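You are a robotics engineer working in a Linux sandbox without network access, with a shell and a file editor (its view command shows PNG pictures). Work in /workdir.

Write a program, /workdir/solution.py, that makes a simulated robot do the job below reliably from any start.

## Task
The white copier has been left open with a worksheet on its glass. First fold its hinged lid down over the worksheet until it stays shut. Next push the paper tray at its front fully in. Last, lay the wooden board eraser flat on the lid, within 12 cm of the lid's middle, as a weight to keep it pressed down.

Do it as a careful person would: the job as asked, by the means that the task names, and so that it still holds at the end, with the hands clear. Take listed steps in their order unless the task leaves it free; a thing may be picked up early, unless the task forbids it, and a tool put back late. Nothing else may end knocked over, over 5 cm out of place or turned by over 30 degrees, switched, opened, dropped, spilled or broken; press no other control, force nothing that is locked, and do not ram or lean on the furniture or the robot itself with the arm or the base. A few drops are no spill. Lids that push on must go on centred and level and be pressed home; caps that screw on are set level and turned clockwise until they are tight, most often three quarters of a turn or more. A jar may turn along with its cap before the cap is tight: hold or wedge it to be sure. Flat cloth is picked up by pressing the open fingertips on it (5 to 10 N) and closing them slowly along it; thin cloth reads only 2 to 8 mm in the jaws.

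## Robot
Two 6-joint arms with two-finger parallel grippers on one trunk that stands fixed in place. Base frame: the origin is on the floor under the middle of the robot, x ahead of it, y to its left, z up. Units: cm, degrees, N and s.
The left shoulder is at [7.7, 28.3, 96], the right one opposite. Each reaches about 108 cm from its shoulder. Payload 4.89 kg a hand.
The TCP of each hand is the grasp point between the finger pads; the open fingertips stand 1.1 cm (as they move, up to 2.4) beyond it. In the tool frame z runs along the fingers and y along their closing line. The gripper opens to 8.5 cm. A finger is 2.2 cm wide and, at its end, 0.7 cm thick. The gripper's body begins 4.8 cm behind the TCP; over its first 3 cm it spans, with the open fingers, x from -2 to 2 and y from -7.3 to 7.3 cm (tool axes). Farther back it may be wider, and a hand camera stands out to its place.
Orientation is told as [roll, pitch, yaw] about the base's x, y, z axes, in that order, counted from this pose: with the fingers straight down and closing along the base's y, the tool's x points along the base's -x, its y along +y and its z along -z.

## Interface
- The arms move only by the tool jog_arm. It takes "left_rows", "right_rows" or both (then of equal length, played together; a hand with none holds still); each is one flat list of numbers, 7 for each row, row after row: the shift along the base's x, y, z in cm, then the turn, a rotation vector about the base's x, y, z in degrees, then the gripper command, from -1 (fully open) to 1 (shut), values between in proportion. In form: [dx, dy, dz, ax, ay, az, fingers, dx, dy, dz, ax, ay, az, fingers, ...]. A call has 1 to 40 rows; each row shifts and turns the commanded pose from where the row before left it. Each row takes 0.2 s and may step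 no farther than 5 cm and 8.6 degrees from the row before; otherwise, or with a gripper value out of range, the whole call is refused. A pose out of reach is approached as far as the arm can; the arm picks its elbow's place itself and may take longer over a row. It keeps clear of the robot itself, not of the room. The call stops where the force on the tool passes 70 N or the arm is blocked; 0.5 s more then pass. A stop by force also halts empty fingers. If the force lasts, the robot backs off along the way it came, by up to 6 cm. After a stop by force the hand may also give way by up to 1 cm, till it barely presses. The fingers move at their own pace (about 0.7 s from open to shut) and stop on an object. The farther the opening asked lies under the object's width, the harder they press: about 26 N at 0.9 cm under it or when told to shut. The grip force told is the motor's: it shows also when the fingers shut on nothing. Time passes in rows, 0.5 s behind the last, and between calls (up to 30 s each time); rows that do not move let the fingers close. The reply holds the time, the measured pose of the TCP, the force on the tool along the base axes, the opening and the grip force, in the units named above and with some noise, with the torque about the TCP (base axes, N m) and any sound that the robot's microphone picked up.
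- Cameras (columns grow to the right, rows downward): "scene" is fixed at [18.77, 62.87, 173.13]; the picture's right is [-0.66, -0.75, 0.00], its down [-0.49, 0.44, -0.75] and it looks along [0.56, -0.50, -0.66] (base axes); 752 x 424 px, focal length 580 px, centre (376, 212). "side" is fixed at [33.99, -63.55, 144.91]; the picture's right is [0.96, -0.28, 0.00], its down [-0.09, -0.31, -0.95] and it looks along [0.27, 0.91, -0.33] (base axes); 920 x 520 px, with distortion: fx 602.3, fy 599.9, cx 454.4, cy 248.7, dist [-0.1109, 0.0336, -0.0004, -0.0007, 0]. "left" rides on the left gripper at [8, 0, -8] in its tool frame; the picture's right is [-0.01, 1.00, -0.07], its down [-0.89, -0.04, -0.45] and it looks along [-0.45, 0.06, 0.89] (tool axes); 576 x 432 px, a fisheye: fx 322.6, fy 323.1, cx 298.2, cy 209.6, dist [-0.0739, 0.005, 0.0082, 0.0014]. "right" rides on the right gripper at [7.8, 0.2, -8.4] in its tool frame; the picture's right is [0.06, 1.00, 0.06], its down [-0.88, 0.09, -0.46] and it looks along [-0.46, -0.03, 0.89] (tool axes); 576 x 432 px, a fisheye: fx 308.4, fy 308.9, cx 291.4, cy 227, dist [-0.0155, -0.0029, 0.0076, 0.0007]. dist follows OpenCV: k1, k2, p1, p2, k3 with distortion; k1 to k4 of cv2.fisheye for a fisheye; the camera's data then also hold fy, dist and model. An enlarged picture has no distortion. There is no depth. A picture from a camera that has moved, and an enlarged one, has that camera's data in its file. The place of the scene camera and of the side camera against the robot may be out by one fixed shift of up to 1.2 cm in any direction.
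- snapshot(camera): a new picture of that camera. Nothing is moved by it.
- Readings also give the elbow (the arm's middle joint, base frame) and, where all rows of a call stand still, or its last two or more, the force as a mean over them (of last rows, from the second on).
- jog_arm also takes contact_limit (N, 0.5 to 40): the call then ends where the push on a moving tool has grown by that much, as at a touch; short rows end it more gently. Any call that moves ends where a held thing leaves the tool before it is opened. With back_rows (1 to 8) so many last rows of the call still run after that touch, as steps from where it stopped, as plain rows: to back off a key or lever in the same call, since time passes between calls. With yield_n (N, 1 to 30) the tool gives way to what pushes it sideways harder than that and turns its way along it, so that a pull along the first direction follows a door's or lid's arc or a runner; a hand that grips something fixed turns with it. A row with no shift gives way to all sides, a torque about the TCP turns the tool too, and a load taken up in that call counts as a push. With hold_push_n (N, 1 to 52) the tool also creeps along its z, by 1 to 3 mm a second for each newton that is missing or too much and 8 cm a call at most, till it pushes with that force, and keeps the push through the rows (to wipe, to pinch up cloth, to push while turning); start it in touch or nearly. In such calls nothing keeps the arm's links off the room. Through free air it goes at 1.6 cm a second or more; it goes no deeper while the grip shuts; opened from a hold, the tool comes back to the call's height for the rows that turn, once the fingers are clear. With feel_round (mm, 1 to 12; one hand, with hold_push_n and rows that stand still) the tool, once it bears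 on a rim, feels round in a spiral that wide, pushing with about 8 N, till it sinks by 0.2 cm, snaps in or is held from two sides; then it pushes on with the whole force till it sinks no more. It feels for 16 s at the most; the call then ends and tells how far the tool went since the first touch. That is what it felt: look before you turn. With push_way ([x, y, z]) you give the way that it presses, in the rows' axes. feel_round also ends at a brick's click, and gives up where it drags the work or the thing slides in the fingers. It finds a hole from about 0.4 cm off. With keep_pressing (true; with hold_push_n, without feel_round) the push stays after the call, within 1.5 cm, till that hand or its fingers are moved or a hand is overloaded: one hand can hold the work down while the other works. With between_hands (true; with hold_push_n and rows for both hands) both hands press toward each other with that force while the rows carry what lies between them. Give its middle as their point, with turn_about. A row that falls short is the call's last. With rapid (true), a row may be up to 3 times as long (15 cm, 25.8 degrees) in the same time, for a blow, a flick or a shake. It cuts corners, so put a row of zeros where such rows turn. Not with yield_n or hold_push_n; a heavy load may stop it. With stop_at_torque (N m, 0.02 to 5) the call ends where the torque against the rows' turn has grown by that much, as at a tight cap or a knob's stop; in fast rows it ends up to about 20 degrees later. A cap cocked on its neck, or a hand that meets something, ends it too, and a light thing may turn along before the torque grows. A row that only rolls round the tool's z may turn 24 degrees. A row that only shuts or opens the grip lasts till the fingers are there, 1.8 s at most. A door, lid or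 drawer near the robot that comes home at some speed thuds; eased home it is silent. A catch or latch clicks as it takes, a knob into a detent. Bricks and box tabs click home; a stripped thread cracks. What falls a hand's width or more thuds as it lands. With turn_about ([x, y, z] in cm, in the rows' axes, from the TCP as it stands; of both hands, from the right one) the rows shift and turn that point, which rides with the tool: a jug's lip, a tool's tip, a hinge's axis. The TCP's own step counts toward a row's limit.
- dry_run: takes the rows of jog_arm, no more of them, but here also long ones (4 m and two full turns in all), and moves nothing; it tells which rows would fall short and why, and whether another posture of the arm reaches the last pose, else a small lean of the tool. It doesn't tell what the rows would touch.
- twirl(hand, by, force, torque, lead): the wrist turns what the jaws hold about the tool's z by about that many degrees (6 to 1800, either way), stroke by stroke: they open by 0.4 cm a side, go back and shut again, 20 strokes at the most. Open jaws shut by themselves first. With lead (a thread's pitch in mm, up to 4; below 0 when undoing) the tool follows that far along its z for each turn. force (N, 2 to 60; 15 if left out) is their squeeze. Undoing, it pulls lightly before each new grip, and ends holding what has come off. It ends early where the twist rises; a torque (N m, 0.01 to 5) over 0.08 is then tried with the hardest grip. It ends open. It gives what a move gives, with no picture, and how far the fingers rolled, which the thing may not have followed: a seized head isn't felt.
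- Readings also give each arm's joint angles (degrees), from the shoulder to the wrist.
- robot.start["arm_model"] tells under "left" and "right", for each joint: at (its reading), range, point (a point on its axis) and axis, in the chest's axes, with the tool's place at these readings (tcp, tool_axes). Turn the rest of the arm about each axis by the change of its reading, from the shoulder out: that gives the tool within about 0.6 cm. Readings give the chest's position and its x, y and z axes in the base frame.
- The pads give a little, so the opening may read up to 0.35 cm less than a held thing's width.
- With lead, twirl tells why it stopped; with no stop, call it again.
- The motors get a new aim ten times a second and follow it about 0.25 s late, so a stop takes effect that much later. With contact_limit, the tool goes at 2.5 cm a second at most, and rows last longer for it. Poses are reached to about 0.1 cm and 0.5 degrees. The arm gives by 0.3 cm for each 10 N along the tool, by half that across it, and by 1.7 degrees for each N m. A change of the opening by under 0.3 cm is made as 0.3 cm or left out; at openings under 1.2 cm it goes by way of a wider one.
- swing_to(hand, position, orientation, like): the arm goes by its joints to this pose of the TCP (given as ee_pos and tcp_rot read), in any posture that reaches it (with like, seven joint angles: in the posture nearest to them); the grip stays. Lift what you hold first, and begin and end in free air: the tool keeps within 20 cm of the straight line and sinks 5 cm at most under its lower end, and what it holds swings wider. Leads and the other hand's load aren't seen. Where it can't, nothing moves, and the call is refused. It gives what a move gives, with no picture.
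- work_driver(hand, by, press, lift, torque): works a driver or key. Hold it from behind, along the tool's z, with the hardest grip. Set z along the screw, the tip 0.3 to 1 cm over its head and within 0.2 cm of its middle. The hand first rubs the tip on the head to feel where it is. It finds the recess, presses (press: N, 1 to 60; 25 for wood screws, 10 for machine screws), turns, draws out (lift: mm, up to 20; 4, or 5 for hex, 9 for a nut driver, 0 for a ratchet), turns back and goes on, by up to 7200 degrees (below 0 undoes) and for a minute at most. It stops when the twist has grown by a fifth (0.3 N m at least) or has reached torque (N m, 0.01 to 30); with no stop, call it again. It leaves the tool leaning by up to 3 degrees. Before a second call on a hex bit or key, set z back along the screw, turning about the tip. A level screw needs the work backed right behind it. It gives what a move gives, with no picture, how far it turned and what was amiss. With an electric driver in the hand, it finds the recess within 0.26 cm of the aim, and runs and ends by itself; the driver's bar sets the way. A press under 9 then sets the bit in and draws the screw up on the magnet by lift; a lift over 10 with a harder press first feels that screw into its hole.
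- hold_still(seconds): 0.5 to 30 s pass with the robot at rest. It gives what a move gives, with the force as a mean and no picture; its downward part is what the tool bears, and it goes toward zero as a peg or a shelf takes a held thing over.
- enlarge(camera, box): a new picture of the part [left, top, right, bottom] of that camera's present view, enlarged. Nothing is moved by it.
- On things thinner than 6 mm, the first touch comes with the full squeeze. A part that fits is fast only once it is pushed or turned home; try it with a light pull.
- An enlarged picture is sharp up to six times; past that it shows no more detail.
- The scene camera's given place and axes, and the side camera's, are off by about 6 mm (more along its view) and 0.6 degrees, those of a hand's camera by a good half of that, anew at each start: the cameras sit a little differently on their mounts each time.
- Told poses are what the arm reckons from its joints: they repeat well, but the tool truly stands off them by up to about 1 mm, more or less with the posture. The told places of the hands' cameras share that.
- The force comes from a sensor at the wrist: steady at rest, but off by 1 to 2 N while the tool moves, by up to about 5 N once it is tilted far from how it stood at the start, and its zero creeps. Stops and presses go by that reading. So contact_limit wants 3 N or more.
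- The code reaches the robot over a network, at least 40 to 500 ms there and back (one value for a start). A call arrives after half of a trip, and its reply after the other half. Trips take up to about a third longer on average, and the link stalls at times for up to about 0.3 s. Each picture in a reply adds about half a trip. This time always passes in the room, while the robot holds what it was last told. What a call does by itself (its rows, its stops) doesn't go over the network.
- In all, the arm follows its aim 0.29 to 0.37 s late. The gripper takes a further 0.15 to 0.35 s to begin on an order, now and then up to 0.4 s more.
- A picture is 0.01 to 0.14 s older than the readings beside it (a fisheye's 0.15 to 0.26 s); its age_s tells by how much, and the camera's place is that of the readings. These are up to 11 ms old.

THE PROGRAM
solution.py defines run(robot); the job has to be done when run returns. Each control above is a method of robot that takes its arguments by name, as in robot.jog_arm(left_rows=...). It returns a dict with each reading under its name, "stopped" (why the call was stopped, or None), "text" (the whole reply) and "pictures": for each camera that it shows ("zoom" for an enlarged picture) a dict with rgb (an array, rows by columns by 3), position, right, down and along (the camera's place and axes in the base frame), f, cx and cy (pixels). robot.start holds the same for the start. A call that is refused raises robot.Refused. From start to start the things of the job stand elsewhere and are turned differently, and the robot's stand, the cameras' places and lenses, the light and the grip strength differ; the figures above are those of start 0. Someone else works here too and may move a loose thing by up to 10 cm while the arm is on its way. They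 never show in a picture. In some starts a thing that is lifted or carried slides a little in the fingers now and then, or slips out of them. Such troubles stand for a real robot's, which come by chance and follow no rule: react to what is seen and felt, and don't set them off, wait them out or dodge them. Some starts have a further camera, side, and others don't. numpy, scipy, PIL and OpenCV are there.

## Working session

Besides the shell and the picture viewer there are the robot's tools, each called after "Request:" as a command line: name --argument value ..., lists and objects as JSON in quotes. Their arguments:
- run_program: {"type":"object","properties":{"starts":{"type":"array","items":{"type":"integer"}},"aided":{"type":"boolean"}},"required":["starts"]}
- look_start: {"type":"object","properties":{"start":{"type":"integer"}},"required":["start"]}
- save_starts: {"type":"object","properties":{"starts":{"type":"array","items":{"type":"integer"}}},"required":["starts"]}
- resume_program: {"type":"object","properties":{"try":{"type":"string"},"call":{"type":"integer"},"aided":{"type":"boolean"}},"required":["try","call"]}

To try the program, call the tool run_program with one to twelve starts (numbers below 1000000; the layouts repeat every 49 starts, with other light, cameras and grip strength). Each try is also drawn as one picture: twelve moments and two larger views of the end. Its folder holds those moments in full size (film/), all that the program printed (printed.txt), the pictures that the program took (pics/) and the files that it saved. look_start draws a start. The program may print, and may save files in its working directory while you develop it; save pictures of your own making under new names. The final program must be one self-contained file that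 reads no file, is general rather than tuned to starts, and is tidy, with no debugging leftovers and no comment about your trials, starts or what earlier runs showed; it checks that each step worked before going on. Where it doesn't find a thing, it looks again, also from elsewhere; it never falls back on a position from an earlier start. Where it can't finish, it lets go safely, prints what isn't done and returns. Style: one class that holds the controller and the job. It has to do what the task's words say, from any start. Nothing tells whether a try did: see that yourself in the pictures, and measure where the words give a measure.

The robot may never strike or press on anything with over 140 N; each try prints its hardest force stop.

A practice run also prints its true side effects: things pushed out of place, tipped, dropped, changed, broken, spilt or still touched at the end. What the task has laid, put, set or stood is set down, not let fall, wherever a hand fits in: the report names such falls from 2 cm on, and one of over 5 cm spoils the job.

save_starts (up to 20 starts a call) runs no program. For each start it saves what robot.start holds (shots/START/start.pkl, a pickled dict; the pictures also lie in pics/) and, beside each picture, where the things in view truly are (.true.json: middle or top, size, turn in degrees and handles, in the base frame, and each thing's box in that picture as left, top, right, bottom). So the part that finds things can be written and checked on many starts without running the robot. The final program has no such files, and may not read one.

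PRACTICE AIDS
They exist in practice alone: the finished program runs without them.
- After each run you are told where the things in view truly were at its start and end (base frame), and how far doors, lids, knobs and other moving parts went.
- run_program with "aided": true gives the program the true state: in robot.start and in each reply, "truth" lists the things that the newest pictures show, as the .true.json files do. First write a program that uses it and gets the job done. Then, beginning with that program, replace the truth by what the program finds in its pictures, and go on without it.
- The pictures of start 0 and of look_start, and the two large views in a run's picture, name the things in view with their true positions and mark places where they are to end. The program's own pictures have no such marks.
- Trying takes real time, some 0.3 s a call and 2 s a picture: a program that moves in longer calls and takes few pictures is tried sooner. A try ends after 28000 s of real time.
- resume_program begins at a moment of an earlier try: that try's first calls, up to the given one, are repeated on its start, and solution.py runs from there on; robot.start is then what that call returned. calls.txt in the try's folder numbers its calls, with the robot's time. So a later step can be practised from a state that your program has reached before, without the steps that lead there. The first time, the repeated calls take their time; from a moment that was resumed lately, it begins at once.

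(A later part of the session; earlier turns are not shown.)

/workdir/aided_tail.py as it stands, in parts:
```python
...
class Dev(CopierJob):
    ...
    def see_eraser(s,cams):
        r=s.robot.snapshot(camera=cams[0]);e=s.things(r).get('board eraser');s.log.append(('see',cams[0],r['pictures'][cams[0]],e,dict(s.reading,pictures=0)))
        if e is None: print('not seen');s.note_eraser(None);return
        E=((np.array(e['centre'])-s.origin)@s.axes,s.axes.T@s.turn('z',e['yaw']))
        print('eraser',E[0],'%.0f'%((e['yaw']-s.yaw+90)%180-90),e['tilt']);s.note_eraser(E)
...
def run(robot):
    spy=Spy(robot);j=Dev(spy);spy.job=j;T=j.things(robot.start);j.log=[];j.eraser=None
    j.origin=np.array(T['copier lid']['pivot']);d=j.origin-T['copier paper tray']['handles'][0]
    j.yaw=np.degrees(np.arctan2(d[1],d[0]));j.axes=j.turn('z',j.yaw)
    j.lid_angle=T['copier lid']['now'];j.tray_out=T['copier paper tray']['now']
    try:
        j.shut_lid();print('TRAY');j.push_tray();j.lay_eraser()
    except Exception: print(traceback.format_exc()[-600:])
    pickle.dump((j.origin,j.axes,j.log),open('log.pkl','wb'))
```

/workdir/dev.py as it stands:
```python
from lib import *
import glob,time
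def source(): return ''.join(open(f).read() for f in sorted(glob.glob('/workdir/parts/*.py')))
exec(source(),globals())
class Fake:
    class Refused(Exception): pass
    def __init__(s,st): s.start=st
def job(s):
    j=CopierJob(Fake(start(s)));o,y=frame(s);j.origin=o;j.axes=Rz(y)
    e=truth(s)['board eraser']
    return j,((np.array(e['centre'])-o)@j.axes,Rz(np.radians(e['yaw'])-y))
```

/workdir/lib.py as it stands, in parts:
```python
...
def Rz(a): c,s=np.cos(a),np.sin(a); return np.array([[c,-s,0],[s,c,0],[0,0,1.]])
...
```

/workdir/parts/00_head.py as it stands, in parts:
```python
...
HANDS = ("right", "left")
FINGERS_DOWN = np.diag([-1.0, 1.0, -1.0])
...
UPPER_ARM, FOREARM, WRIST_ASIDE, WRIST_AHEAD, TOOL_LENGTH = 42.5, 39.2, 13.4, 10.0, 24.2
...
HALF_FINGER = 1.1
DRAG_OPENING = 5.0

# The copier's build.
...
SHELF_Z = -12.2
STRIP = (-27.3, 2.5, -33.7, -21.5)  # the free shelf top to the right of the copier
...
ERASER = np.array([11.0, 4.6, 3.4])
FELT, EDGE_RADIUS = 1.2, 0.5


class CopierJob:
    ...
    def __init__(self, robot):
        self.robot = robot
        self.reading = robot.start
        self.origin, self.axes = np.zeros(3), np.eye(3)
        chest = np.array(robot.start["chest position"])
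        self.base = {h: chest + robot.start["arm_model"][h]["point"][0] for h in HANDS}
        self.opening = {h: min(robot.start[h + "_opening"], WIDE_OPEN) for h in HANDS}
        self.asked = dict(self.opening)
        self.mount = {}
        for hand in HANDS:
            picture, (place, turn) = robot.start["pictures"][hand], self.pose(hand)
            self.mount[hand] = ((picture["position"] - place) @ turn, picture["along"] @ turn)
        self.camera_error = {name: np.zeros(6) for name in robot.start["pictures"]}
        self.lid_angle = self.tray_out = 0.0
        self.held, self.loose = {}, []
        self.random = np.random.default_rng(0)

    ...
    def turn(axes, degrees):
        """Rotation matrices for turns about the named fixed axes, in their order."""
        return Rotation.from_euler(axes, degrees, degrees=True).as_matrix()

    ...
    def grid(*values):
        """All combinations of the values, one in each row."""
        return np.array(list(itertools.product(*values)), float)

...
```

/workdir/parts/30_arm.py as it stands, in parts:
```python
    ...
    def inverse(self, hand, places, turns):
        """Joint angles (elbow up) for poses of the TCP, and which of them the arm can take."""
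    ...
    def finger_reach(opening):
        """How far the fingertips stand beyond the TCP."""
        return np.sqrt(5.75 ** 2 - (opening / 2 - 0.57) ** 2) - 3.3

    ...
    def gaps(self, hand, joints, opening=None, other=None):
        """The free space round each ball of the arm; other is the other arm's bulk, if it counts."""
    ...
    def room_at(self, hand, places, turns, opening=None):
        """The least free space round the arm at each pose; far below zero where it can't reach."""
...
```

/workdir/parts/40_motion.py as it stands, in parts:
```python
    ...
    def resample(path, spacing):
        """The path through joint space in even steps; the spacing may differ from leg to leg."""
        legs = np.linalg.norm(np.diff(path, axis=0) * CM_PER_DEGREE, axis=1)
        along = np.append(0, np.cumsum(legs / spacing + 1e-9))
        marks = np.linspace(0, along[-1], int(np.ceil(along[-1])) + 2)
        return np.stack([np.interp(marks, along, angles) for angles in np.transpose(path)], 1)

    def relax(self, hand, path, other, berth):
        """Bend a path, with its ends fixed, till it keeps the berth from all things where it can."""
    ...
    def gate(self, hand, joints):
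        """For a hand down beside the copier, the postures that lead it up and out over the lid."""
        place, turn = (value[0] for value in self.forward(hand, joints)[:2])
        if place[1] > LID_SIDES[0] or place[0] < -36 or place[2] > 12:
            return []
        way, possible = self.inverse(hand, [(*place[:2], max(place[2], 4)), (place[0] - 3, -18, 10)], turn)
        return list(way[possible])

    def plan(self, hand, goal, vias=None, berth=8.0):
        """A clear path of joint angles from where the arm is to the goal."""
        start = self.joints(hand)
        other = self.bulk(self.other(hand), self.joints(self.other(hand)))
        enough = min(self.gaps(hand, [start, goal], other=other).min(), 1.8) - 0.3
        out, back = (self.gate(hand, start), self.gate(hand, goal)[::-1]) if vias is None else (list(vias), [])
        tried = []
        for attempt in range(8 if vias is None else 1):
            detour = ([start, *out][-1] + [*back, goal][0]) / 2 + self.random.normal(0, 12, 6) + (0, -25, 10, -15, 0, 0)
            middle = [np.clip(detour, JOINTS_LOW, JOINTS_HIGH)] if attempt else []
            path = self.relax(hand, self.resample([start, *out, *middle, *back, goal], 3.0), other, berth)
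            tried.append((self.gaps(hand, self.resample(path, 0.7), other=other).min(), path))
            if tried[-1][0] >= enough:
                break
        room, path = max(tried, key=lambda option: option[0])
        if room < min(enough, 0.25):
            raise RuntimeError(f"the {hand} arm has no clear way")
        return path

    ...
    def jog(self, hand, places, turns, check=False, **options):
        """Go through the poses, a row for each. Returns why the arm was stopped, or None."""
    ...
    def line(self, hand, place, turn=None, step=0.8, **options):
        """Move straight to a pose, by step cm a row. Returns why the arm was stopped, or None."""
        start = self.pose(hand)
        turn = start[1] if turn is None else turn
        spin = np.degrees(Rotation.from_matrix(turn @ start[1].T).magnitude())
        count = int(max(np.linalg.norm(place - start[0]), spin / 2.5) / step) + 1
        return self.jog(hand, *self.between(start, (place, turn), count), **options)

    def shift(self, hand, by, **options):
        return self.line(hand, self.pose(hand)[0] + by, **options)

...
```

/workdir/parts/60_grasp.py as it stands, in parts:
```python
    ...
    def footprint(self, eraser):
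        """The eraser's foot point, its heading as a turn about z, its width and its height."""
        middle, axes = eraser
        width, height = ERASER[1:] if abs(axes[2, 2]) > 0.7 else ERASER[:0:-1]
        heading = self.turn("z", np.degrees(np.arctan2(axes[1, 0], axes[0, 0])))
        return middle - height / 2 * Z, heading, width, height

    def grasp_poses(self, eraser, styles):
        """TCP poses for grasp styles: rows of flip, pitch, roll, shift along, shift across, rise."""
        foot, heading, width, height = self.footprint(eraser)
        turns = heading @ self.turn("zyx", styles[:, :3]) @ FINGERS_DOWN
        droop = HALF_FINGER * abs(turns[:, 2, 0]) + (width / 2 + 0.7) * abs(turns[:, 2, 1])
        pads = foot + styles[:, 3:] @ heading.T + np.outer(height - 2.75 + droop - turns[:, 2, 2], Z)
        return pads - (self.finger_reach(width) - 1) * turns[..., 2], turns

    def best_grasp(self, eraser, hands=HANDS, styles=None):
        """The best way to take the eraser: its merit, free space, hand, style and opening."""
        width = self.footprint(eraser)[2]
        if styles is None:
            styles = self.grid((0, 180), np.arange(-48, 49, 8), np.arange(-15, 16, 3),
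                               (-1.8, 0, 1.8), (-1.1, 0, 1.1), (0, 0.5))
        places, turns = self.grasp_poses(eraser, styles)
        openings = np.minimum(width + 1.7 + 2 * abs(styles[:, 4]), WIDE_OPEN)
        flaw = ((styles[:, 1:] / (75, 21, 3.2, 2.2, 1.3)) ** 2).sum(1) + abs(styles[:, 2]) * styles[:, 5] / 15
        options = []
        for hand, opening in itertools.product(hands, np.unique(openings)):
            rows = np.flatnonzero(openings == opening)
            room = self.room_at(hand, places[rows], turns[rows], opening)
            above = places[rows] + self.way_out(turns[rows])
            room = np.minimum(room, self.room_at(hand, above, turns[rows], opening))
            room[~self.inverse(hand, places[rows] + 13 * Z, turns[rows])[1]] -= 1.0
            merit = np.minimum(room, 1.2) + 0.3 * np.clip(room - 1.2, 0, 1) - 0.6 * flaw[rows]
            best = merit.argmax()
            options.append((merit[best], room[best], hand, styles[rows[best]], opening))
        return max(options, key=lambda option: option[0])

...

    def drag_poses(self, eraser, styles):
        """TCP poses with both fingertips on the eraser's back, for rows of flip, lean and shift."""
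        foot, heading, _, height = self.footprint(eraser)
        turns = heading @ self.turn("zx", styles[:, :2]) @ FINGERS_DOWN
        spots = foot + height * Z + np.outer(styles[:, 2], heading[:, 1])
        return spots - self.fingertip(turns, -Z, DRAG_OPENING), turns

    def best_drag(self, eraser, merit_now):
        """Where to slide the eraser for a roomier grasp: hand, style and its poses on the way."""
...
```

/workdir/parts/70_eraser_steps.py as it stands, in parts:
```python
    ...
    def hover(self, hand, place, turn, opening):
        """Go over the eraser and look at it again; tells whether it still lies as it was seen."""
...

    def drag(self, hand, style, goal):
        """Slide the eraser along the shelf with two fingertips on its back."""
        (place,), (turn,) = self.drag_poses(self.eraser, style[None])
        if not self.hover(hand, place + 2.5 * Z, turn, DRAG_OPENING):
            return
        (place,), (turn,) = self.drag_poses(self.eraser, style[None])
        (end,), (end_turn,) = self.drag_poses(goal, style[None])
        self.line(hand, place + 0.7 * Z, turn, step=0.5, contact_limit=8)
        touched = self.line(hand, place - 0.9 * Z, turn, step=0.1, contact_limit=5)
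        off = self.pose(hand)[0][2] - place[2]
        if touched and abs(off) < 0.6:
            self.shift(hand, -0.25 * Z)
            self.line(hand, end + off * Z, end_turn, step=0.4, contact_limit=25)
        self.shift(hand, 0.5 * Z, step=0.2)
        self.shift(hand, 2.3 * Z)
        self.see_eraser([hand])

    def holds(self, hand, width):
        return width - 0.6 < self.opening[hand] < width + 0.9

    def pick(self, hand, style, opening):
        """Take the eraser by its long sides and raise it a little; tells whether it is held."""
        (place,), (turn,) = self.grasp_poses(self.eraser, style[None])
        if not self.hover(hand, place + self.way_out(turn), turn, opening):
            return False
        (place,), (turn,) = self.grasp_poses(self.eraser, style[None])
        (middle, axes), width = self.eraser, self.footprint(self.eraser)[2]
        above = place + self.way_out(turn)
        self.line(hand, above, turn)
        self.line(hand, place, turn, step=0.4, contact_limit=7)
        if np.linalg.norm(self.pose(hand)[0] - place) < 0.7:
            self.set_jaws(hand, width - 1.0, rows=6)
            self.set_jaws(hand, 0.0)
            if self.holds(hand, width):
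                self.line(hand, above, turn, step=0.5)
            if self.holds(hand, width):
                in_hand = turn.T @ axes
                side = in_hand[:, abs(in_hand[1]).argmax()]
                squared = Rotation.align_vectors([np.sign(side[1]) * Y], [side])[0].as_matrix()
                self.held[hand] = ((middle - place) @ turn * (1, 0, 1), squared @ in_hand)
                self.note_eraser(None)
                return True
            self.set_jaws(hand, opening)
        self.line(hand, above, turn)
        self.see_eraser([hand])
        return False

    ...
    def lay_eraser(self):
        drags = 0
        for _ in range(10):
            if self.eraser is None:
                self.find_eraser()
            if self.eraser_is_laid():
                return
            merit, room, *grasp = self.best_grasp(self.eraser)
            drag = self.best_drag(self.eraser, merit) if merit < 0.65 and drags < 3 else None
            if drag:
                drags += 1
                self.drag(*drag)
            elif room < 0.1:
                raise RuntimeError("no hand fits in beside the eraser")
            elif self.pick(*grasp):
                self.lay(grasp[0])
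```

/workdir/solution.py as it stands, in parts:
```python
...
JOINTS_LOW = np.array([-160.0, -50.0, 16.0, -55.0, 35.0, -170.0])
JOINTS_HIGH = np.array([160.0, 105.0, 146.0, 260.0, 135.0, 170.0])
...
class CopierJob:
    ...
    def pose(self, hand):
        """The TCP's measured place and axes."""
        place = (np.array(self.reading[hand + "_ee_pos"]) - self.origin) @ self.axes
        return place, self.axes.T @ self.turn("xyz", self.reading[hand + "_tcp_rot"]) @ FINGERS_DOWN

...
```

View /workdir/v/a.png

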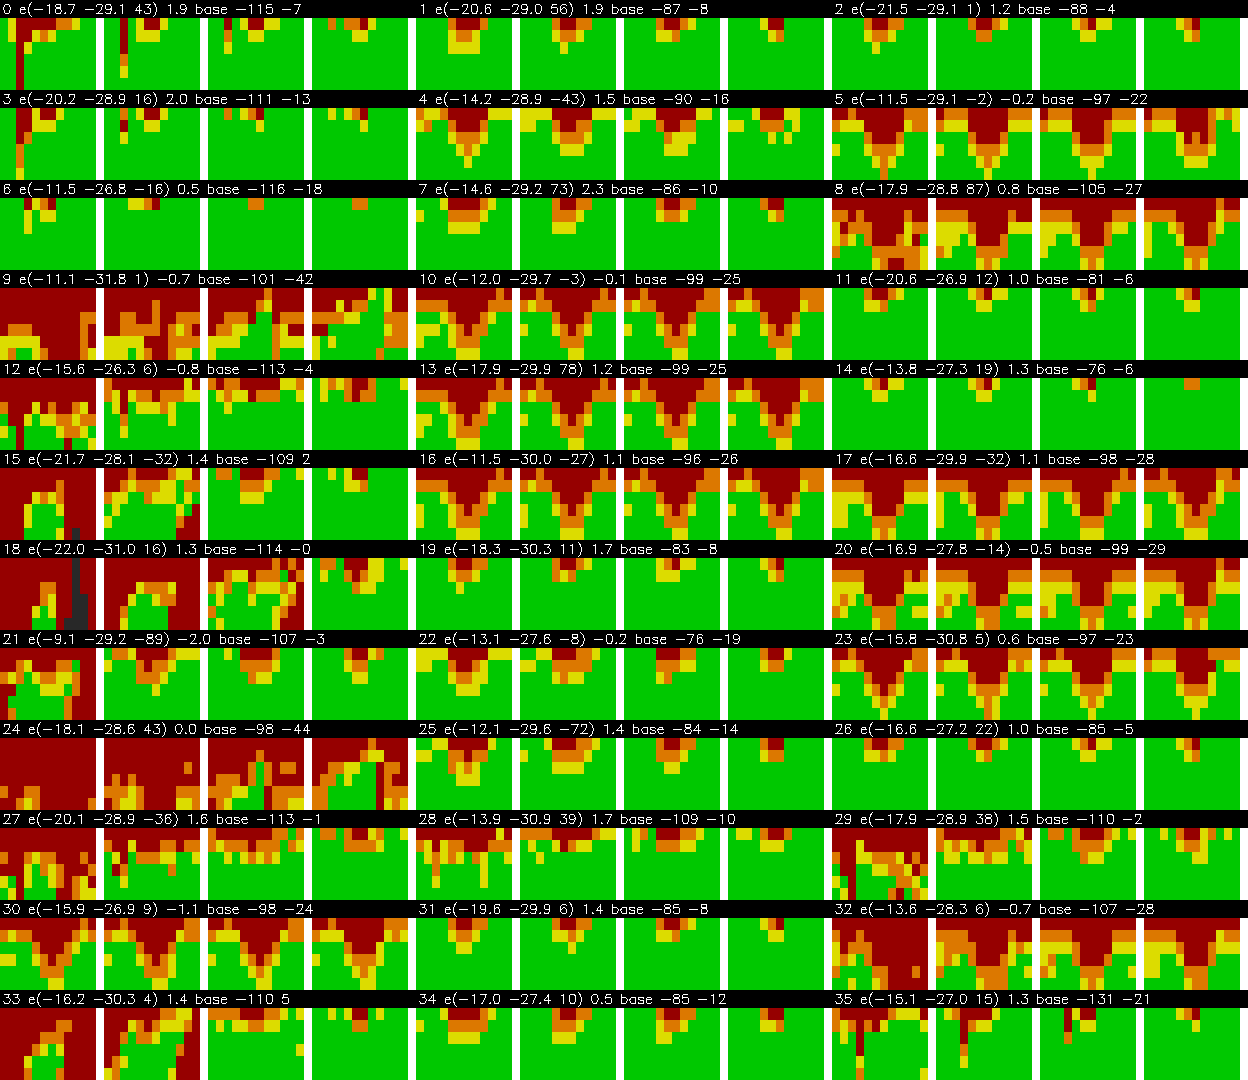

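```bash
cd /workdir && python - <<'E'
s=open('parts/60_grasp.py').read()
s=s[:s.index("    def drag_poses")]
s=s.replace("np.arange(-48, 49, 8), np.arange(-15, 16, 3),\n","np.arange(-56, 57, 8), np.arange(-16, 17, 2),\n")
s+='''    # ---------------------------------------------------------------- choosing a nudge
    # Places and headings on the shelf are complex numbers here: x + iy.

    @staticmethod
    def flat(vector):
        return vector[0] + 1j * vector[1]

    @staticmethod
    def slide(middle, heading, width, tips, steps, friction):
        """Yields the eraser's middles and headings, step by step, as fingertips push it along."""
        corner = np.array([ERASER[0], width]) / 2 - EDGE_RADIUS
        while True:
            tips = tips + steps
            local = (tips - middle) / heading
            core = np.clip(local.real, -corner[0], corner[0]) + 1j * np.clip(local.imag, -corner[1], corner[1])
            normal = np.exp(1j * np.angle(core - local))
            lever, motion = 1j * core / normal / DRAG_RADIUS, steps / heading / normal
            force = motion - lever * (lever.conj() * motion).real / (1 + abs(lever) ** 2)
            force = 1 + 1j * np.clip(force.imag / np.maximum(force.real, 1e-6), -friction, friction)
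            spin = (lever.conj() * force).real
            amount = np.maximum(EDGE_RADIUS + TIP_RADIUS - abs(core - local), 0) / np.maximum(1 + spin * lever.real, 0.3)
            middle = middle + amount * force * normal * heading
            heading = heading * np.exp(1j * amount * spin / DRAG_RADIUS)
            yield middle, heading

    def survey_strip(self):
        """Places and headings on the shelf, with the merit of the best grasp of the eraser there."""
        styles = self.grid((0, 180), np.arange(-48, 49, 12), np.arange(-15, 16, 3), (-1.8, 0, 1.8), [0], [0])
        spots = self.grid(np.arange(-23, -7, 3), (-28.4, -29.6, -30.8), range(0, 180, 15))
        merit = [self.best_grasp((np.array([x, y, SHELF_Z + ERASER[2] / 2]), self.turn("z", yaw)), styles)[0]
                 for x, y, yaw in spots]
        merit = np.clip(merit, -1, 1.2).reshape(-1, 12)
        merit = 0.6 * merit + 0.2 * (np.roll(merit, 1, 1) + np.roll(merit, -1, 1))
        return self.flat(spots.T), np.exp(1j * np.radians(spots[:, 2])), merit.ravel()

    def nudge_poses(self, spot, top, styles):
        """TCP poses with the shut fingers reaching under a height, for rows of spin, pitch, wrist's y."""
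        reach = self.finger_reach(0.0)
        lean = np.degrees(np.arcsin((spot.imag - styles[:, 2]) / (TOOL_LENGTH + reach)))
        turns = self.turn("zxy", np.column_stack([styles[:, 0], lean, styles[:, 1]])) @ FINGERS_DOWN
        return np.array([spot.real, spot.imag, top - 0.7]) - (reach - 0.7) * turns[..., 2], turns

    def nudge_gains(self, eraser):
        """Straight pushes from all round the eraser, as start, end and what each gains for a grasp."""
        width = self.footprint(eraser)[2]
        middle, heading = self.flat(eraser[0]), self.flat(eraser[1][:, 0])
        goals, goal_headings, merits = self.strip = self.strip or self.survey_strip()

        def worth(middles, headings):
            way = abs(middles[:, None] - goals) + ERASER[0] / 2 * abs((headings[:, None] / goal_headings).imag)
            inmost = middles.imag + (ERASER[0] * abs(headings.imag) + width * abs(headings.real)) / 2
            risks = inmost - STRIP[3] + 0.3, STRIP[2] + 2.3 - middles.imag, STRIP[0] + 3.3 - middles.real
            return (merits - 0.15 * way).max(1) - np.maximum(risks, 0).sum(0)

        sides = [(sign * (along + 0.5j * width), sign * 1j) for along in np.arange(-4.5, 5, 1.5) for sign in (-1, 1)]
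        sides += [(sign * (ERASER[0] / 2 + 1j * across), sign) for across in (-1.3, 0, 1.3) for sign in (-1, 1)]
        sides += [(a * (ERASER[0] - 0.3) / 2 + 0.5j * b * (width - 0.3), a * np.cos(slant) + 1j * b * np.sin(slant))
                  for a, b, slant in self.grid((-1, 1), (-1, 1), (0.3, 0.75))]
        starts, ways = np.transpose([(middle + heading * (point + (TIP_RADIUS + 0.8) * normal),
                                      -heading * normal * np.exp(1j * np.radians(slant)))
                                     for point, normal in sides for slant in range(-54, 55, 9)])
        trials = [self.slide(middle, heading, width, starts + 1j * ways * miss, 0.2 * ways, friction)
                  for miss, friction in ((-0.3, 0.8), (0.3, 0.8), (0, 0.4))]
        now, pushes = worth(np.array([middle]), np.array([heading])), []
        for step, *outcomes in zip(range(1, 46), *trials):
            if step % 5 == 0 and step >= 10:
                gains = np.mean([worth(*outcome) for outcome in outcomes], 0) - now - step / 1000
                pushes += zip(starts, starts + 0.2 * step * ways, gains)
        return sorted(pushes, key=lambda push: -push[2])

    def best_nudge(self, eraser):
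        """The best push that a hand has room for: hand, style, start and end. None if there is none."""
        top = self.footprint(eraser)[0][2] + self.footprint(eraser)[3]
        styles = self.grid(range(-150, 181, 30), range(-60, 31, 15), (-32, -28, -26, *np.arange(-25, -20, 0.7), -18, -15))
        at_start, best = {}, (0.0, None)
        for (start, end, gain), hand in itertools.product(self.nudge_gains(eraser), HANDS):
            if gain < best[0]:
                break
            if (start, hand) not in at_start:
                places, turns = self.nudge_poses(start, top, styles)
                room = np.min([self.room_at(hand, places + up * Z, turns, 0.0) for up in (0, NUDGE_HOVER)], 0)
                at_start[start, hand] = styles[room > LEAST_ROOM], room[room > LEAST_ROOM]
            fitting, room = at_start[start, hand]
            if not len(room):
                continue
            for spot, up in (((start + end) / 2, 0), (end, 0), (end, NUDGE_HOVER)):
                room = np.minimum(room, self.room_at(hand, *self.nudge_poses(spot, top + up, fitting), 0.0))
            merit = gain * (room > LEAST_ROOM) * (1 + np.minimum(room, 1.2) - (fitting[:, 1] / 90) ** 2) / 2.2
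            if merit.max() > best[0]:
                best = merit.max(), (hand, fitting[merit.argmax()], start, end)
        return best[1]

'''
s=s.replace("def best_grasp(self, eraser, hands=HANDS, styles=None)","def best_grasp(self, eraser, styles=None)").replace("itertools.product(hands, np","itertools.product(HANDS, np")
open('parts/60_grasp.py','w').write(s)
s=open('parts/00_head.py').read()
s=s.replace("DRAG_OPENING = 5.0\n","TIP_RADIUS = 1.2  # of the two fingertips, shut\nNUDGE_HOVER = 4.0\nLEAST_ROOM = 0.45\n")
s=s.replace("FELT, EDGE_RADIUS = 1.2, 0.5\n","FELT, EDGE_RADIUS = 1.2, 0.5\nDRAG_RADIUS = 4.8  # how far from its middle the friction under it acts\n")
s=s.replace("        self.held, self.loose = {}, []\n","        self.eraser = self.felt_height = self.strip = None\n        self.held, self.loose = {}, []\n")
open('parts/00_head.py','w').write(s)
E
cat > g8.py <<'E'
from dev import *
from multiprocessing import Pool
def yaw(e): return (np.degrees(np.arctan2(e[1][1,0],e[1][0,0]))+90)%180-90
def one(a):
    s,k=a;j,e=job(s);r=np.random.default_rng(100*s+k);t=time.process_time()
    while k:
        e=(np.array([r.uniform(-22,-10),r.uniform(-31.5,-26),-10.5]),Rz(r.uniform(0,np.pi)))
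        if e[0][1]+5.5*abs(e[1][1,0])+2.3*abs(e[1][0,0])<-22.8: break
    out='%d/%d'%(s,k)
    for n in range(7):
        g=j.best_grasp(e);out+=' (%.1f %.1f %.0f) m%.2f r%.2f'%(*e[0][:2],yaw(e),g[0],g[1])
        if g[0]>0.55-0.08*n and g[1]>0.8-0.05*n: break
        p=j.best_nudge(e)
        if p is None: out+=' NONE';break
        h,st,a,b=p;out+=' |%s %s %.0fcm|'%(h[0],st.round(0).astype(int).tolist(),abs(b-a))
        N=int(abs(b-a)/.1);g_=j.slide(j.flat(e[0])+r.normal(0,.2)+1j*r.normal(0,.2),j.flat(e[1][:,0]),4.6,np.array([a]),np.array([(b-a)/N]),r.uniform(.4,1))
        for _ in range(N): m,hd=next(g_)
        e=(np.array([m[0].real,m[0].imag,-10.5]),Rz(np.angle(hd[0])))
    else: out+=' MANY'
    return out+' %.0fs'%(time.process_time()-t) if n or 'NONE' in out else ''
if __name__=='__main__':
  with Pool(2) as p:
    for o in p.imap(one,[(s,int(k)) for k in sys.argv[1:] for s in range(36)]):
        if o: print(o,flush=True)
E
time OMP_NUM_THREADS=1 python g8.py 0
```

```text
5/0 (-11.5 -29.1 -2) m-0.24 r-0.19 |r [0, -30, -25] 9cm| (-16.9 -29.7 -41) m1.02 r1.40 2s
6/0 (-11.5 -26.8 -16) m-0.11 r0.60 |l [60, -30, -32] 8cm| (-16.8 -28.4 -45) m1.05 r1.77 3s
8/0 (-17.9 -28.8 87) m0.52 r0.87 |r [30, -15, -24] 7cm| (-22.2 -30.0 59) m0.91 r1.18 2s
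9/0 (-11.1 -31.8 1) m-1.25 r-0.82 |r [0, -30, -22] 9cm| (-19.0 -30.9 -13) m0.82 r1.21 2s
10/0 (-12.0 -29.7 -3) m-0.08 r0.02 |r [0, -15, -24] 9cm| (-17.2 -29.9 -42) m1.01 r1.45 2s
11/0 (-20.6 -26.9 12) m0.43 r0.99 |r [-90, 0, -32] 4cm| (-19.9 -28.5 32) m1.30 r1.57 3s
12/0 (-15.6 -26.3 6) m-0.96 r-0.80 |l [-120, -30, -26] 5cm| (-19.7 -26.2 5) m-1.00 r-0.85 |l [-120, -30, -28] 5cm| (-22.6 -27.5 -12) m-0.12 r0.44 |r [-150, -15, -28] 5cm| (-19.6 -29.5 0) m1.13 r1.61 3s
16/0 (-11.5 -30.0 -27) m0.52 r0.99 |r [30, -30, -24] 5cm| (-14.6 -30.6 -44) m1.17 r1.26 2s
20/0 (-16.9 -27.8 -14) m-0.75 r-0.54 |r [30, 0, -24] 7cm| (-19.6 -27.3 -38) m-0.29 r0.08 |r [-90, -60, -24] 4cm| (-16.8 -28.6 -41) m0.51 r0.91 3s
21/0 (-9.1 -29.2 -89) m-2.66 r-2.01 |r [-150, -30, -28] 5cm| (-7.0 -30.1 -67) m-2.68 r-1.93 NONE 2s
22/0 (-13.1 -27.6 -8) m-0.23 r-0.08 |r [90, 0, -28] 4cm| (-14.5 -30.4 -17) m1.14 r1.24 3s
23/0 (-15.8 -30.8 5) m0.39 r0.59 |r [-30, 0, -24] 9cm| (-10.8 -30.7 45) m1.07 r1.23 2s
24/0 (-18.1 -28.6 43) m-0.53 r-0.17 |r [30, -15, -21] 8cm| (-21.7 -27.0 9) m-0.27 r0.27 |r [-60, -30, -22] 2cm| (-22.1 -26.6 3) m-0.94 r-0.30 NONE 3s
30/0 (-15.9 -26.9 9) m-1.16 r-1.13 |r [120, -45, -25] 9cm| (-12.1 -27.5 39) m-0.02 r0.26 |r [90, 0, -25] 4cm| (-10.2 -28.0 56) m0.56 r1.04 3s
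32/0 (-13.6 -28.3 6) m-0.83 r-0.75 |r [-150, -30, -24] 9cm| (-13.6 -28.2 6) m-0.93 r-0.86 |r [-150, -30, -24] 9cm| (-18.9 -28.9 -34) m0.34 r0.75 |r [30, -15, -24] 3cm| (-20.1 -28.9 -37) m0.44 r0.84 3s
34/0 (-17.0 -27.4 10) m0.17 r0.61 |r [-90, 0, -28] 8cm| (-23.0 -29.3 33) m1.29 r1.59 3s
real	0m24.133s
user	0m45.700s
sys	0m1.035s
```

```bash
cd /workdir && sed -i 's/(-1.8, 0, 1.8), (-1.1, 0, 1.1), (0, 0.5))/(-3.8, -1.9, 0, 1.9, 3.8), (-1.1, 0, 1.1), (0, 0.5))/; s/(75, 21, 3.2, 2.2, 1.3)/(80, 21, 5.5, 2.2, 1.3)/; s/(-1.8, 0, 1.8), \[0\], \[0\])/(-3, 0, 3), [0], [0])/' parts/60_grasp.py && time OMP_NUM_THREADS=1 python g8.py 0; cat > t.py <<'E'
from dev import *
names=['up']*5+['elb']+['fore']*10+['w1']*3+['w2']*2+['w3']*4+[n for n in ['tip','pad','pad2','spr','palm','base']+['cpl']*5 for _ in range(4)]+['cam','brk']+['blk']*4
for s in (21,24):
  j,e=job(s);print({h:(j.base[h]-j.origin)@j.axes for h in HANDS})
  for roll in (0,15,25,35,45):
    st=j.grid((0,180),np.arange(-70,71,2),(-roll,roll),np.arange(-4,4.1,1),(-1,0,1),(0,.5))
    p,R=j.grasp_poses(e,st)
    for h in HANDS:
        r=j.room_at(h,p,R,8.5);i=r.argmax();q=j.inverse(h,p[i],R[i])[0];g=j.gaps(h,q,8.5)[0]
        if r[i]>-50: print(s,h,st[i],'%.2f'%r[i],q[0].round(),[(names[k],round(float(g[k]),1)) for k in g.argsort()[:3]])
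E
python t.py
```

```text
5/0 (-11.5 -29.1 -2) m-0.18 r-0.04 |r [0, -30, -25] 9cm| (-16.9 -29.7 -41) m1.16 r1.47 3s
6/0 (-11.5 -26.8 -16) m0.31 r0.97 |l [60, -30, -32] 8cm| (-16.8 -28.4 -45) m1.17 r1.79 3s
9/0 (-11.1 -31.8 1) m-1.25 r-0.82 |r [0, -30, -22] 9cm| (-19.2 -30.7 -1) m1.05 r1.51 2s
10/0 (-12.0 -29.7 -3) m-0.08 r0.02 |r [0, -15, -24] 9cm| (-17.2 -29.9 -42) m1.13 r1.44 2s
12/0 (-15.6 -26.3 6) m-0.82 r-0.55 |l [-120, -30, -26] 5cm| (-19.7 -26.2 5) m-0.91 r-0.55 |l [-120, -30, -28] 5cm| (-22.6 -27.5 -12) m0.06 r0.99 |r [-150, -15, -28] 5cm| (-19.6 -29.5 0) m1.15 r1.61 4s
20/0 (-16.9 -27.8 -14) m-0.67 r-0.39 |r [30, 0, -24] 7cm| (-19.6 -27.3 -38) m0.29 r0.77 |r [-90, -60, -24] 4cm| (-16.8 -28.6 -41) m0.82 r1.25 3s
21/0 (-9.1 -29.2 -89) m-2.19 r-1.26 |r [-150, -30, -28] 5cm| (-7.0 -30.1 -67) m-2.64 r-2.02 NONE 3s
22/0 (-13.1 -27.6 -8) m-0.23 r-0.08 |r [90, 0, -28] 4cm| (-14.5 -30.4 -17) m1.15 r1.24 3s
23/0 (-15.8 -30.8 5) m0.42 r0.69 |r [-30, 0, -24] 9cm| (-10.8 -30.7 45) m1.13 r1.72 2s
24/0 (-18.1 -28.6 43) m-0.26 r0.43 |r [30, -15, -21] 8cm| (-21.7 -27.0 9) m0.21 r0.96 |r [-60, -30, -22] 2cm| (-22.1 -26.6 3) m-0.50 r0.24 NONE 3s
30/0 (-15.9 -26.9 9) m-1.11 r-1.03 |r [120, -45, -25] 9cm| (-12.1 -27.5 39) m0.46 r1.04 |r [90, 0, -25] 4cm| (-10.2 -28.0 56) m0.76 r1.12 3s
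32/0 (-13.6 -28.3 6) m-0.81 r-0.68 |r [-150, -30, -24] 9cm| (-13.6 -28.2 6) m-0.93 r-0.86 |r [-150, -30, -24] 9cm| (-18.9 -28.9 -34) m0.66 r1.21 2s
34/0 (-17.0 -27.4 10) m0.43 r0.88 |r [-90, 0, -28] 8cm| (-23.0 -29.3 33) m1.29 r1.59 3s
{'right': array([-106.83,   -2.97,    4.81]), 'left': array([-53.83,  62.2 ,   4.81])}
21 left [180. -38.   0.   3.  -1.   0.] -1.72 [ 13.  81.  19. 132.  68. 150.] [('blk', -1.7), ('blk', -1.7), ('w3', -1.6)]
21 left [180.  -34.   15.    4.   -1.    0.5] -0.13 [ 17.  81.  17. 135.  83. 145.] [('blk', -0.1), ('blk', -0.1), ('w2', 0.4)]
21 right [180.  -14.   25.    3.    0.    0.5] 2.56 [  16.   78.   18.  125.   93. -112.] [('blk', 2.6), ('tip', 2.7), ('tip', 2.7)]
21 left [180.  -30.   25.    4.   -1.    0.5] 0.01 [ 20.  82.  17. 136.  94. 142.] [('w2', 0.0), ('blk', 0.5), ('blk', 0.5)]
21 right [180.  -10.   35.    2.   -1.    0.5] 2.13 [  14.   70.   40.  146.   85. -111.] [('w1', 2.1), ('blk', 2.3), ('tip', 2.4)]
21 left [180.  -22.   35.    2.   -1.    0.5] -0.22 [ 23.  80.  20. 138. 107. 140.] [('w2', -0.2), ('blk', -0.1), ('blk', 0.3)]
21 right [180.  -14.   45.    3.   -1.    0.5] 1.96 [  13.   69.   48.  163.   85. -109.] [('w2', 2.0), ('tip', 2.0), ('tip', 2.0)]
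21 left [180.  -14.   45.    0.   -1.    0.5] -0.68 [ 25.  81.  20. 138. 121. 139.] [('fore', -0.7), ('w2', -0.6), ('w1', -0.6)]
{'right': array([-97.79, -44.03,   3.1 ]), 'left': array([-96.68,  39.97,   3.1 ])}
24 right [ 0. 32.  0. -4.  1.  0.] -0.39 [  7.  69.  24.  67. 109. -33.] [('elb', -0.4), ('blk', -0.3), ('cpl', -0.2)]
24 right [  0.   22.  -15.   -4.   -1.    0.5] 0.49 [  7.  56.  52.  97. 115. -31.] [('blk', 0.5), ('fore', 0.5), ('cpl', 0.8)]
24 right [  0.    6.  -25.   -4.    0.    0.5] 0.77 [  8.  46.  76. 132. 114. -37.] [('fore', 0.8), ('cpl', 0.8), ('fore', 0.9)]
24 right [  0.   -2.  -35.   -4.   -1.    0.5] 0.81 [  8.  45.  85. 154. 116. -42.] [('fore', 0.8), ('blk', 0.9), ('fore', 1.2)]
24 left [  0.  -22.  -35.   -4.    1.    0.5] 2.31 [ 39.  79.  21. 136. 108.  84.] [('tip', 2.3), ('blk', 2.3), ('blk', 2.5)]
24 right [  0. -12. -45.  -4.  -1.   0.] 0.60 [  8.  46.  93. 179. 116. -51.] [('w1', 0.6), ('blk', 0.7), ('fore', 0.7)]
24 left [  0.  -26.  -45.   -4.    0.    0.5] 1.91 [ 40.  80.  24. 151. 112.  86.] [('tip', 1.9), ('blk', 2.3), ('pad', 2.3)]
real	0m23.448s
user	0m43.238s
sys	0m1.210s
```

```bash
cd /workdir && cat > t.py <<'E'
from dev import *
names=['up']*5+['elb']+['fore']*10+['w1']*3+['w2']*2+['w3']*4+[n for n in ['tip','pad','pad2','spr','palm','base']+['cpl']*5 for _ in range(4)]+['cam','brk']+['blk']*4
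for s,sp in ((21,-4.8-30j),(21,-9-30j),(21,-12-30j),(24,-19-23.8j),(24,-24-28j)):
  j,e=job(s)
  for pitch in range(-75,1,15):
    st=j.grid(range(-150,181,15),[pitch],np.arange(-36,-8,.5))
    p,R=j.nudge_poses(sp,-8.8,st)
    for h in HANDS:
        r=j.room_at(h,p,R,0.);i=r.argmax();q=j.inverse(h,p[i],R[i])[0];g=j.gaps(h,q,0.)[0]
        if r[i]>-1: print(s,sp,h,st[i],'%.2f'%r[i],q[0].round(),[(names[k],round(float(g[k]),1)) for k in g.argsort()[:3]])
j,e=job(21);print([(np.round(a,1),np.round(b,1),round(g,2)) for a,b,g in j.nudge_gains(e)[:6]]);print(j.strip[2].reshape(6,3,12)[3:].round(1))
E
python t.py
```

```text
21 (-4.8-30j) right [-150.   -60.   -27.5] 0.61 [ 13.  80.  36. 175.  73. 137.] [('w1', 0.6), ('w2', 0.7), ('w2', 0.8)]
21 (-4.8-30j) right [-150.  -45.  -29.] 0.02 [ 13.  79.  28. 149.  74. 131.] [('w1', 0.0), ('w2', 0.1), ('fore', 1.9)]
21 (-4.8-30j) left [-150.  -30.  -19.] -0.84 [  18.   81.   19.  137.   99. -103.] [('w3', -0.8), ('cam', -0.4), ('w2', -0.3)]
21 (-9-30j) right [135. -75. -26.] 1.14 [  11.   81.   47.  203.   72. -142.] [('w1', 1.1), ('blk', 1.3), ('w3', 1.3)]
21 (-9-30j) right [-150.   -60.   -26.5] 1.62 [ 12.  73.  52. 184.  74. 136.] [('cpl', 1.6), ('w1', 1.7), ('w3', 1.8)]
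21 (-9-30j) right [ 45. -45. -27.] 1.90 [ 13.  70.  47. 161.  78. -64.] [('w1', 1.9), ('blk', 1.9), ('w2', 2.0)]
21 (-9-30j) right [ 45. -30. -27.] 2.11 [ 15.  73.  31. 134.  84. -66.] [('blk', 2.1), ('w1', 2.2), ('cpl', 2.5)]
21 (-9-30j) left [-150.  -30.  -22.] 0.45 [ 21.  81.  16. 128. 105. -99.] [('cpl', 0.5), ('cam', 0.7), ('w3', 0.8)]
21 (-9-30j) left [ 30.  -15.  -19.5] -0.13 [ 17.  79.  16. 123.  89.  83.] [('cpl', -0.1), ('blk', -0.0), ('base', 0.1)]
21 (-12-30j) right [150.  -75.  -25.5] 1.35 [  11.   77.   57.  208.   72. -157.] [('cpl', 1.3), ('blk', 1.4), ('w3', 1.5)]
21 (-12-30j) right [-150.   -60.   -26.5] 1.62 [ 11.  69.  60. 188.  73. 136.] [('cpl', 1.6), ('w1', 1.9), ('cam', 2.0)]
21 (-12-30j) right [ 45. -45. -27.] 1.93 [ 12.  66.  56. 166.  77. -64.] [('blk', 1.9), ('blk', 2.1), ('w1', 2.1)]
21 (-12-30j) right [ 45. -30. -27.] 2.11 [ 14.  67.  44. 141.  84. -67.] [('blk', 2.1), ('w1', 2.4), ('cpl', 2.5)]
21 (-12-30j) left [-150.  -30.  -23.] 0.70 [ 23.  79.  19. 127. 108. -96.] [('cpl', 0.7), ('cam', 1.1), ('w3', 1.4)]
21 (-12-30j) right [ 45.  -15.  -25.5] 1.58 [ 16.  77.  16. 111.  93. -67.] [('blk', 1.6), ('cpl', 2.0), ('base', 2.5)]
21 (-12-30j) left [ 30. -15. -21.] 0.21 [ 19.  78.  17. 120.  92.  85.] [('cpl', 0.2), ('blk', 0.5), ('base', 0.6)]
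21 (-12-30j) left [ 30.   0. -18.] -0.57 [ 15.  78.  18. 118.  75.  87.] [('blk', -0.6), ('cpl', -0.4), ('base', -0.4)]
24 (-19-23.8j) right [-90.  -75.  -24.5] -0.79 [  7.  61.  95. 231.  95.  92.] [('cam', -0.8), ('base', -0.5), ('base', -0.5)]
24 (-19-23.8j) left [-75.  -60.  -28.5] -0.08 [ 41.  85.  20. 152. 135. -47.] [('cam', -0.1), ('base', 0.6), ('w1', 0.6)]
24 (-19-23.8j) left [-120.  -45.  -28.] -0.51 [ 39.  82.  17. 130. 125. -86.] [('cpl', -0.5), ('cpl', -0.3), ('cpl', -0.1)]
24 (-19-23.8j) right [-90. -15. -24.] -0.71 [  6.  45.  75. 136.  91.  95.] [('base', -0.7), ('w1', -0.5), ('fore', -0.4)]
24 (-19-23.8j) right [-90.    0.  -23.5] -0.59 [  6.  52.  58. 109.  91.  95.] [('base', -0.6), ('base', -0.6), ('fore', -0.6)]
24 (-24-28j) right [105. -75. -22.] 1.67 [  10.   60.  101.  235.  112. -102.] [('cpl', 1.7), ('cpl', 1.7), ('w1', 1.9)]
24 (-24-28j) left [-150.   -75.   -28.5] 1.84 [  45.   90.   23.  181.  135. -135.] [('w1', 1.8), ('cpl', 2.3), ('cpl', 2.4)]
24 (-24-28j) right [-75. -60. -22.] 1.51 [ 10.  51. 104. 213. 111.  80.] [('w1', 1.5), ('base', 1.5), ('cpl', 1.9)]
24 (-24-28j) left [-90. -60. -31.] 3.00 [ 45.  82.  28. 156. 134. -60.] [('w1', 3.0), ('tip', 3.1), ('pad', 3.1)]
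24 (-24-28j) right [-75.  -45.  -22.5] 0.79 [  9.  43. 103. 190. 108.  81.] [('w1', 0.8), ('base', 0.8), ('cam', 1.2)]
24 (-24-28j) left [-75.  -45.  -32.5] 3.10 [ 44.  82.  16. 127. 127. -36.] [('tip', 3.1), ('tip', 3.3), ('cam', 3.3)]
24 (-24-28j) right [-60.  -30.  -22.5] 0.37 [  8.  40.  96. 164. 106.  67.] [('base', 0.4), ('w1', 0.7), ('cpl', 0.8)]
24 (-24-28j) left [-60.  -30.  -28.5] 2.32 [ 40.  78.  16. 117. 110. -23.] [('cam', 2.3), ('cpl', 2.5), ('base', 2.7)]
24 (-24-28j) right [-135.  -15.  -23.] -0.09 [  7.  40.  85. 139. 102. 141.] [('cpl', -0.1), ('cam', -0.0), ('w1', 0.2)]
24 (-24-28j) left [-45. -15. -22.] -0.36 [ 34.  76.  17. 113.  88. -12.] [('cpl', -0.4), ('base', -0.1), ('cpl', 0.4)]
24 (-24-28j) right [ 45.    0.  -23.5] -0.39 [  6.  45.  71. 115. 100. -40.] [('blk', -0.4), ('fore', -0.4), ('fore', -0.3)]
[(np.complex128(-4.8-27.7j), np.complex128(-13.7-29.2j), np.float64(0.95)), (np.complex128(-4.8-24.7j), np.complex128(-13.7-26.2j), np.float64(0.91)), (np.complex128(-4.8-29.2j), np.complex128(-13.6-30.7j), np.float64(0.89)), (np.complex128(-4.8-27.7j), np.complex128(-13.8-27.8j), np.float64(0.88)), (np.complex128(-4.8-27.7j), np.complex128(-12.7-29j), np.float64(0.84)), (np.complex128(-4.8-29.2j), np.complex128(-13.7-27.9j), np.float64(0.82))]
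[[[ 0.3  0.6  0.6  0.6  0.4  0.3  0.6  0.5  0.6  0.8  0.5  0.3]
  [ 0.7  0.8  0.8  0.7  0.4  0.5  0.5  0.7  0.9  1.   0.9  0.8]
  [ 1.1  1.   0.8  0.6  0.6  0.4  0.7  1.   0.9  1.1  1.2  1.2]]

 [[ 0.1  0.2 -0.  -0.6 -0.9 -1.  -1.  -0.9 -0.4  0.2  0.2  0.1]
  [ 0.7  0.5 -0.1 -0.8 -1.  -1.  -0.8 -0.2  0.5  0.7  0.5  0.6]
  [ 1.   0.4 -0.6 -1.  -1.  -1.  -1.  -0.7  0.4  1.   1.1  1.1]]

 [[-0.1 -0.2 -0.5 -0.9 -1.  -1.  -1.  -1.  -1.  -1.  -0.8 -0.4]
  [ 0.6  0.2 -0.7 -1.  -1.  -1.  -1.  -1.  -0.8 -0.2  0.1  0.4]
  [ 0.7  0.3 -0.7 -1.  -1.  -1.  -1.  -1.  -0.8 -0.2  0.2  0.6]]]
```

```bash
cd /workdir && python - <<'E'
s=open('parts/60_grasp.py').read()
a=s.index("    def nudge_poses");b=s.index("    def nudge_gains")
s=s[:a]+'''    def nudge_poses(self, eraser, spots, styles, up=0.0):
        """TCP poses with the shut fingertips at spots beside the eraser; a style is spin, pitch, wrist's y."""
        foot, _, _, height = self.footprint(eraser)
        x, y, z, spin, pitch, wrist = np.broadcast_arrays(spots.real, spots.imag, foot[2] + height - 0.7 + up, *styles.T)
        reach = self.finger_reach(0.0) - 0.7
        lean = np.degrees(np.arcsin(np.clip((y - wrist) / (TOOL_LENGTH + reach), -1, 1)))
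        turns = self.turn("zxy", np.column_stack([spin, lean, pitch])) @ FINGERS_DOWN
        return np.column_stack([x, y, z]) - reach * turns[..., 2], turns

'''+s[b:]
a=s.index("    def best_nudge")
s=s[:a]+'''    def best_nudge(self, eraser):
        """The best push that a hand has room for: hand, style, start and end. None if there is none."""
        styles = self.grid(range(-150, 181, 30), range(-60, 31, 10), (-32, -30, *np.arange(-28.5, -20, 0.6), -18))
        at_start, best = {}, (0.0, None)
        for (start, end, gain), hand in itertools.product(self.nudge_gains(eraser), HANDS):
            if gain < best[0]:
                break
            if (start, hand) not in at_start:
                room = self.room_at(hand, *self.nudge_poses(eraser, start, styles), 0.0)
                at_start[start, hand] = styles[room > LEAST_ROOM], room[room > LEAST_ROOM]
            fitting, room = at_start[start, hand]
            if not len(room):
                continue
            for spot, up in ((start, NUDGE_HOVER), ((start + end) / 2, 0), (end, 0), (end, NUDGE_HOVER)):
                room = np.minimum(room, self.room_at(hand, *self.nudge_poses(eraser, spot, fitting, up), 0.0))
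            merit = gain * (room > LEAST_ROOM) * (0.8 + np.minimum(room, 1.2) - (fitting[:, 1] / 90) ** 2) / 2
            if merit.max() > best[0]:
                best = merit.max(), (hand, fitting[merit.argmax()], start, end)
        return best[1]

'''
s=s.replace("((-0.3, 0.8), (0.3, 0.8), (0, 0.4))","((-0.35, 0.5), (0.35, 0.5), (0, 0.9))")
open('parts/60_grasp.py','w').write(s)
s=open('parts/70_eraser_steps.py').read()
a=s.index("    def drag(");b=s.index("    def holds")
s=s[:a]+'''    def nudge(self, hand, style, start, end):
        """Push the eraser along the shelf with the shut fingertips."""
        planned = self.eraser
        places, turns = self.nudge_poses(planned, np.linspace(start, end, int(abs(end - start) / 0.35) + 1), style)
        if not self.hover(hand, places[0] + NUDGE_HOVER * Z, turns[0], 0.0):
            return
        if not self.line(hand, places[0], turns[0], step=0.4, contact_limit=5):
            self.jog(hand, places[1:], turns[1:], contact_limit=8)
            self.shift(hand, places[0] - places[1])
        self.line(hand, np.array([*self.pose(hand)[0][:2], places[0, 2] + NUDGE_HOVER]))
        self.see_eraser([hand])

'''+s[b:]
s=s.replace("drags","nudges").replace("best_drag(self.eraser, merit)","best_nudge(self.eraser)").replace("drag","nudge").replace("merit < 0.65 and nudges < 3","(merit < 0.5 or room < 0.8) and nudges < 5")
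open('parts/70_eraser_steps.py','w').write(s)
s=open('parts/40_motion.py').read()
old=s[s.index("        out, back = (self.gate"):s.index("            tried.append((self.gaps")]
s=s.replace(old,'''        out, back = self.gate(hand, start), self.gate(hand, goal)[::-1]
        detours = ([start, *out][-1] + [*back, goal][0]) / 2 + self.random.normal((0, -25, 10, -15, 0, 0), 12, (7, 6))
        routes = [[], *[out + back] * bool(out or back),
                  *([*out, detour, *back] for detour in np.clip(detours, JOINTS_LOW, JOINTS_HIGH))]
        tried = []
        for route in routes[bool(out) != bool(back):] if vias is None else [vias]:
            path = self.relax(hand, self.resample([start, *route, goal], 3.0), other, berth)
''')
open('parts/40_motion.py','w').write(s)
s=open('aided_tail.py').read()
a=s.index("    def drag");b=s.index("    def pick")
s=s[:a]+'''    def nudge(s,*a):
        print('NUDGE',a[0],a[1],np.round(a[2:],2));e=s.eraser;N=int(abs(a[3]-a[2])/.1);g=s.slide(s.flat(e[0]),s.flat(e[1][:,0]),4.6,np.array([a[2]]),np.array([(a[3]-a[2])/N]),.7)
        for _ in range(N): m,h=next(g)
        super().nudge(*a);print('expected',m.round(2),'%.0f'%((np.degrees(np.angle(h[0]))+90)%180-90));s.pushes.append((e,a,s.eraser))
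'''+s[b:]
s=s.replace("j.log=[];","j.log=[];j.pushes=[];").replace("    pickle.dump((j.origin","    pickle.dump(j.pushes,open('pushes.pkl','wb'));print('.'*3000)\n    pickle.dump((j.origin")
open('aided_tail.py','w').write(s)
E
sed -i "s/print('.'\*3000)/print(' '*3000)/" aided_tail.py; time OMP_NUM_THREADS=1 python g8.py 0 | cut -c1-250; cat parts/*.py aided_tail.py > solution.py
```

```text
5/0 (-11.5 -29.1 -2) m-0.18 r-0.04 |r [0, -20, -25] 9cm| (-16.9 -29.7 -41) m1.16 r1.47 2s
6/0 (-11.5 -26.8 -16) m0.31 r0.97 |l [60, -30, -32] 8cm| (-16.8 -28.4 -45) m1.17 r1.79 3s
9/0 (-11.1 -31.8 1) m-1.25 r-0.82 |r [0, -30, -22] 9cm| (-19.2 -30.7 -1) m1.05 r1.51 2s
10/0 (-12.0 -29.7 -3) m-0.08 r0.02 |r [0, -20, -24] 9cm| (-17.2 -29.9 -42) m1.13 r1.44 2s
12/0 (-15.6 -26.3 6) m-0.82 r-0.55 |l [-120, -40, -28] 5cm| (-19.6 -27.3 2) m-0.15 r0.21 |l [-120, -40, -30] 5cm| (-23.4 -29.1 -1) m1.09 r1.62 3s
20/0 (-16.9 -27.8 -14) m-0.67 r-0.39 |r [30, 0, -24] 8cm| (-19.7 -27.5 -36) m0.17 r0.66 |r [-120, -20, -25] 6cm| (-22.6 -28.7 -42) m0.89 r1.30 4s
21/0 (-9.1 -29.2 -89) m-2.19 r-1.26 |r [-120, -40, -28] 9cm| (-14.6 -30.4 -45) m1.32 r1.85 3s
22/0 (-13.1 -27.6 -8) m-0.23 r-0.08 |r [90, 0, -28] 4cm| (-14.5 -30.4 -17) m1.15 r1.24 3s
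23/0 (-15.8 -30.8 5) m0.42 r0.69 |r [-30, 0, -25] 9cm| (-10.8 -30.7 45) m1.13 r1.72 2s
24/0 (-18.1 -28.6 43) m-0.26 r0.43 |r [-30, -30, -21] 7cm| (-20.8 -27.2 10) m0.30 r0.90 |l [-150, -30, -26] 3cm| (-21.5 -26.6 2) m-0.84 r0.01 NONE 4s
30/0 (-15.9 -26.9 9) m-1.11 r-1.03 |r [120, -60, -25] 9cm| (-12.1 -27.5 39) m0.46 r1.04 |r [90, 0, -25] 4cm| (-10.6 -28.2 56) m0.77 r1.13 4s
32/0 (-13.6 -28.3 6) m-0.81 r-0.68 |r [-150, -30, -24] 9cm| (-14.3 -28.0 6) m-0.96 r-0.86 |r [-150, -30, -24] 9cm| (-20.6 -27.9 -29) m0.06 r0.57 |r [0, -10, -24] 4cm| (-22.5 -27.7 -41) m0.58 r1.09 4s
34/0 (-17.0 -27.4 10) m0.43 r0.88 |r [-120, -20, -30] 9cm| (-11.4 -29.7 46) m1.37 r2.40 3s
real	0m23.697s
user	0m44.438s
sys	0m1.121s
```

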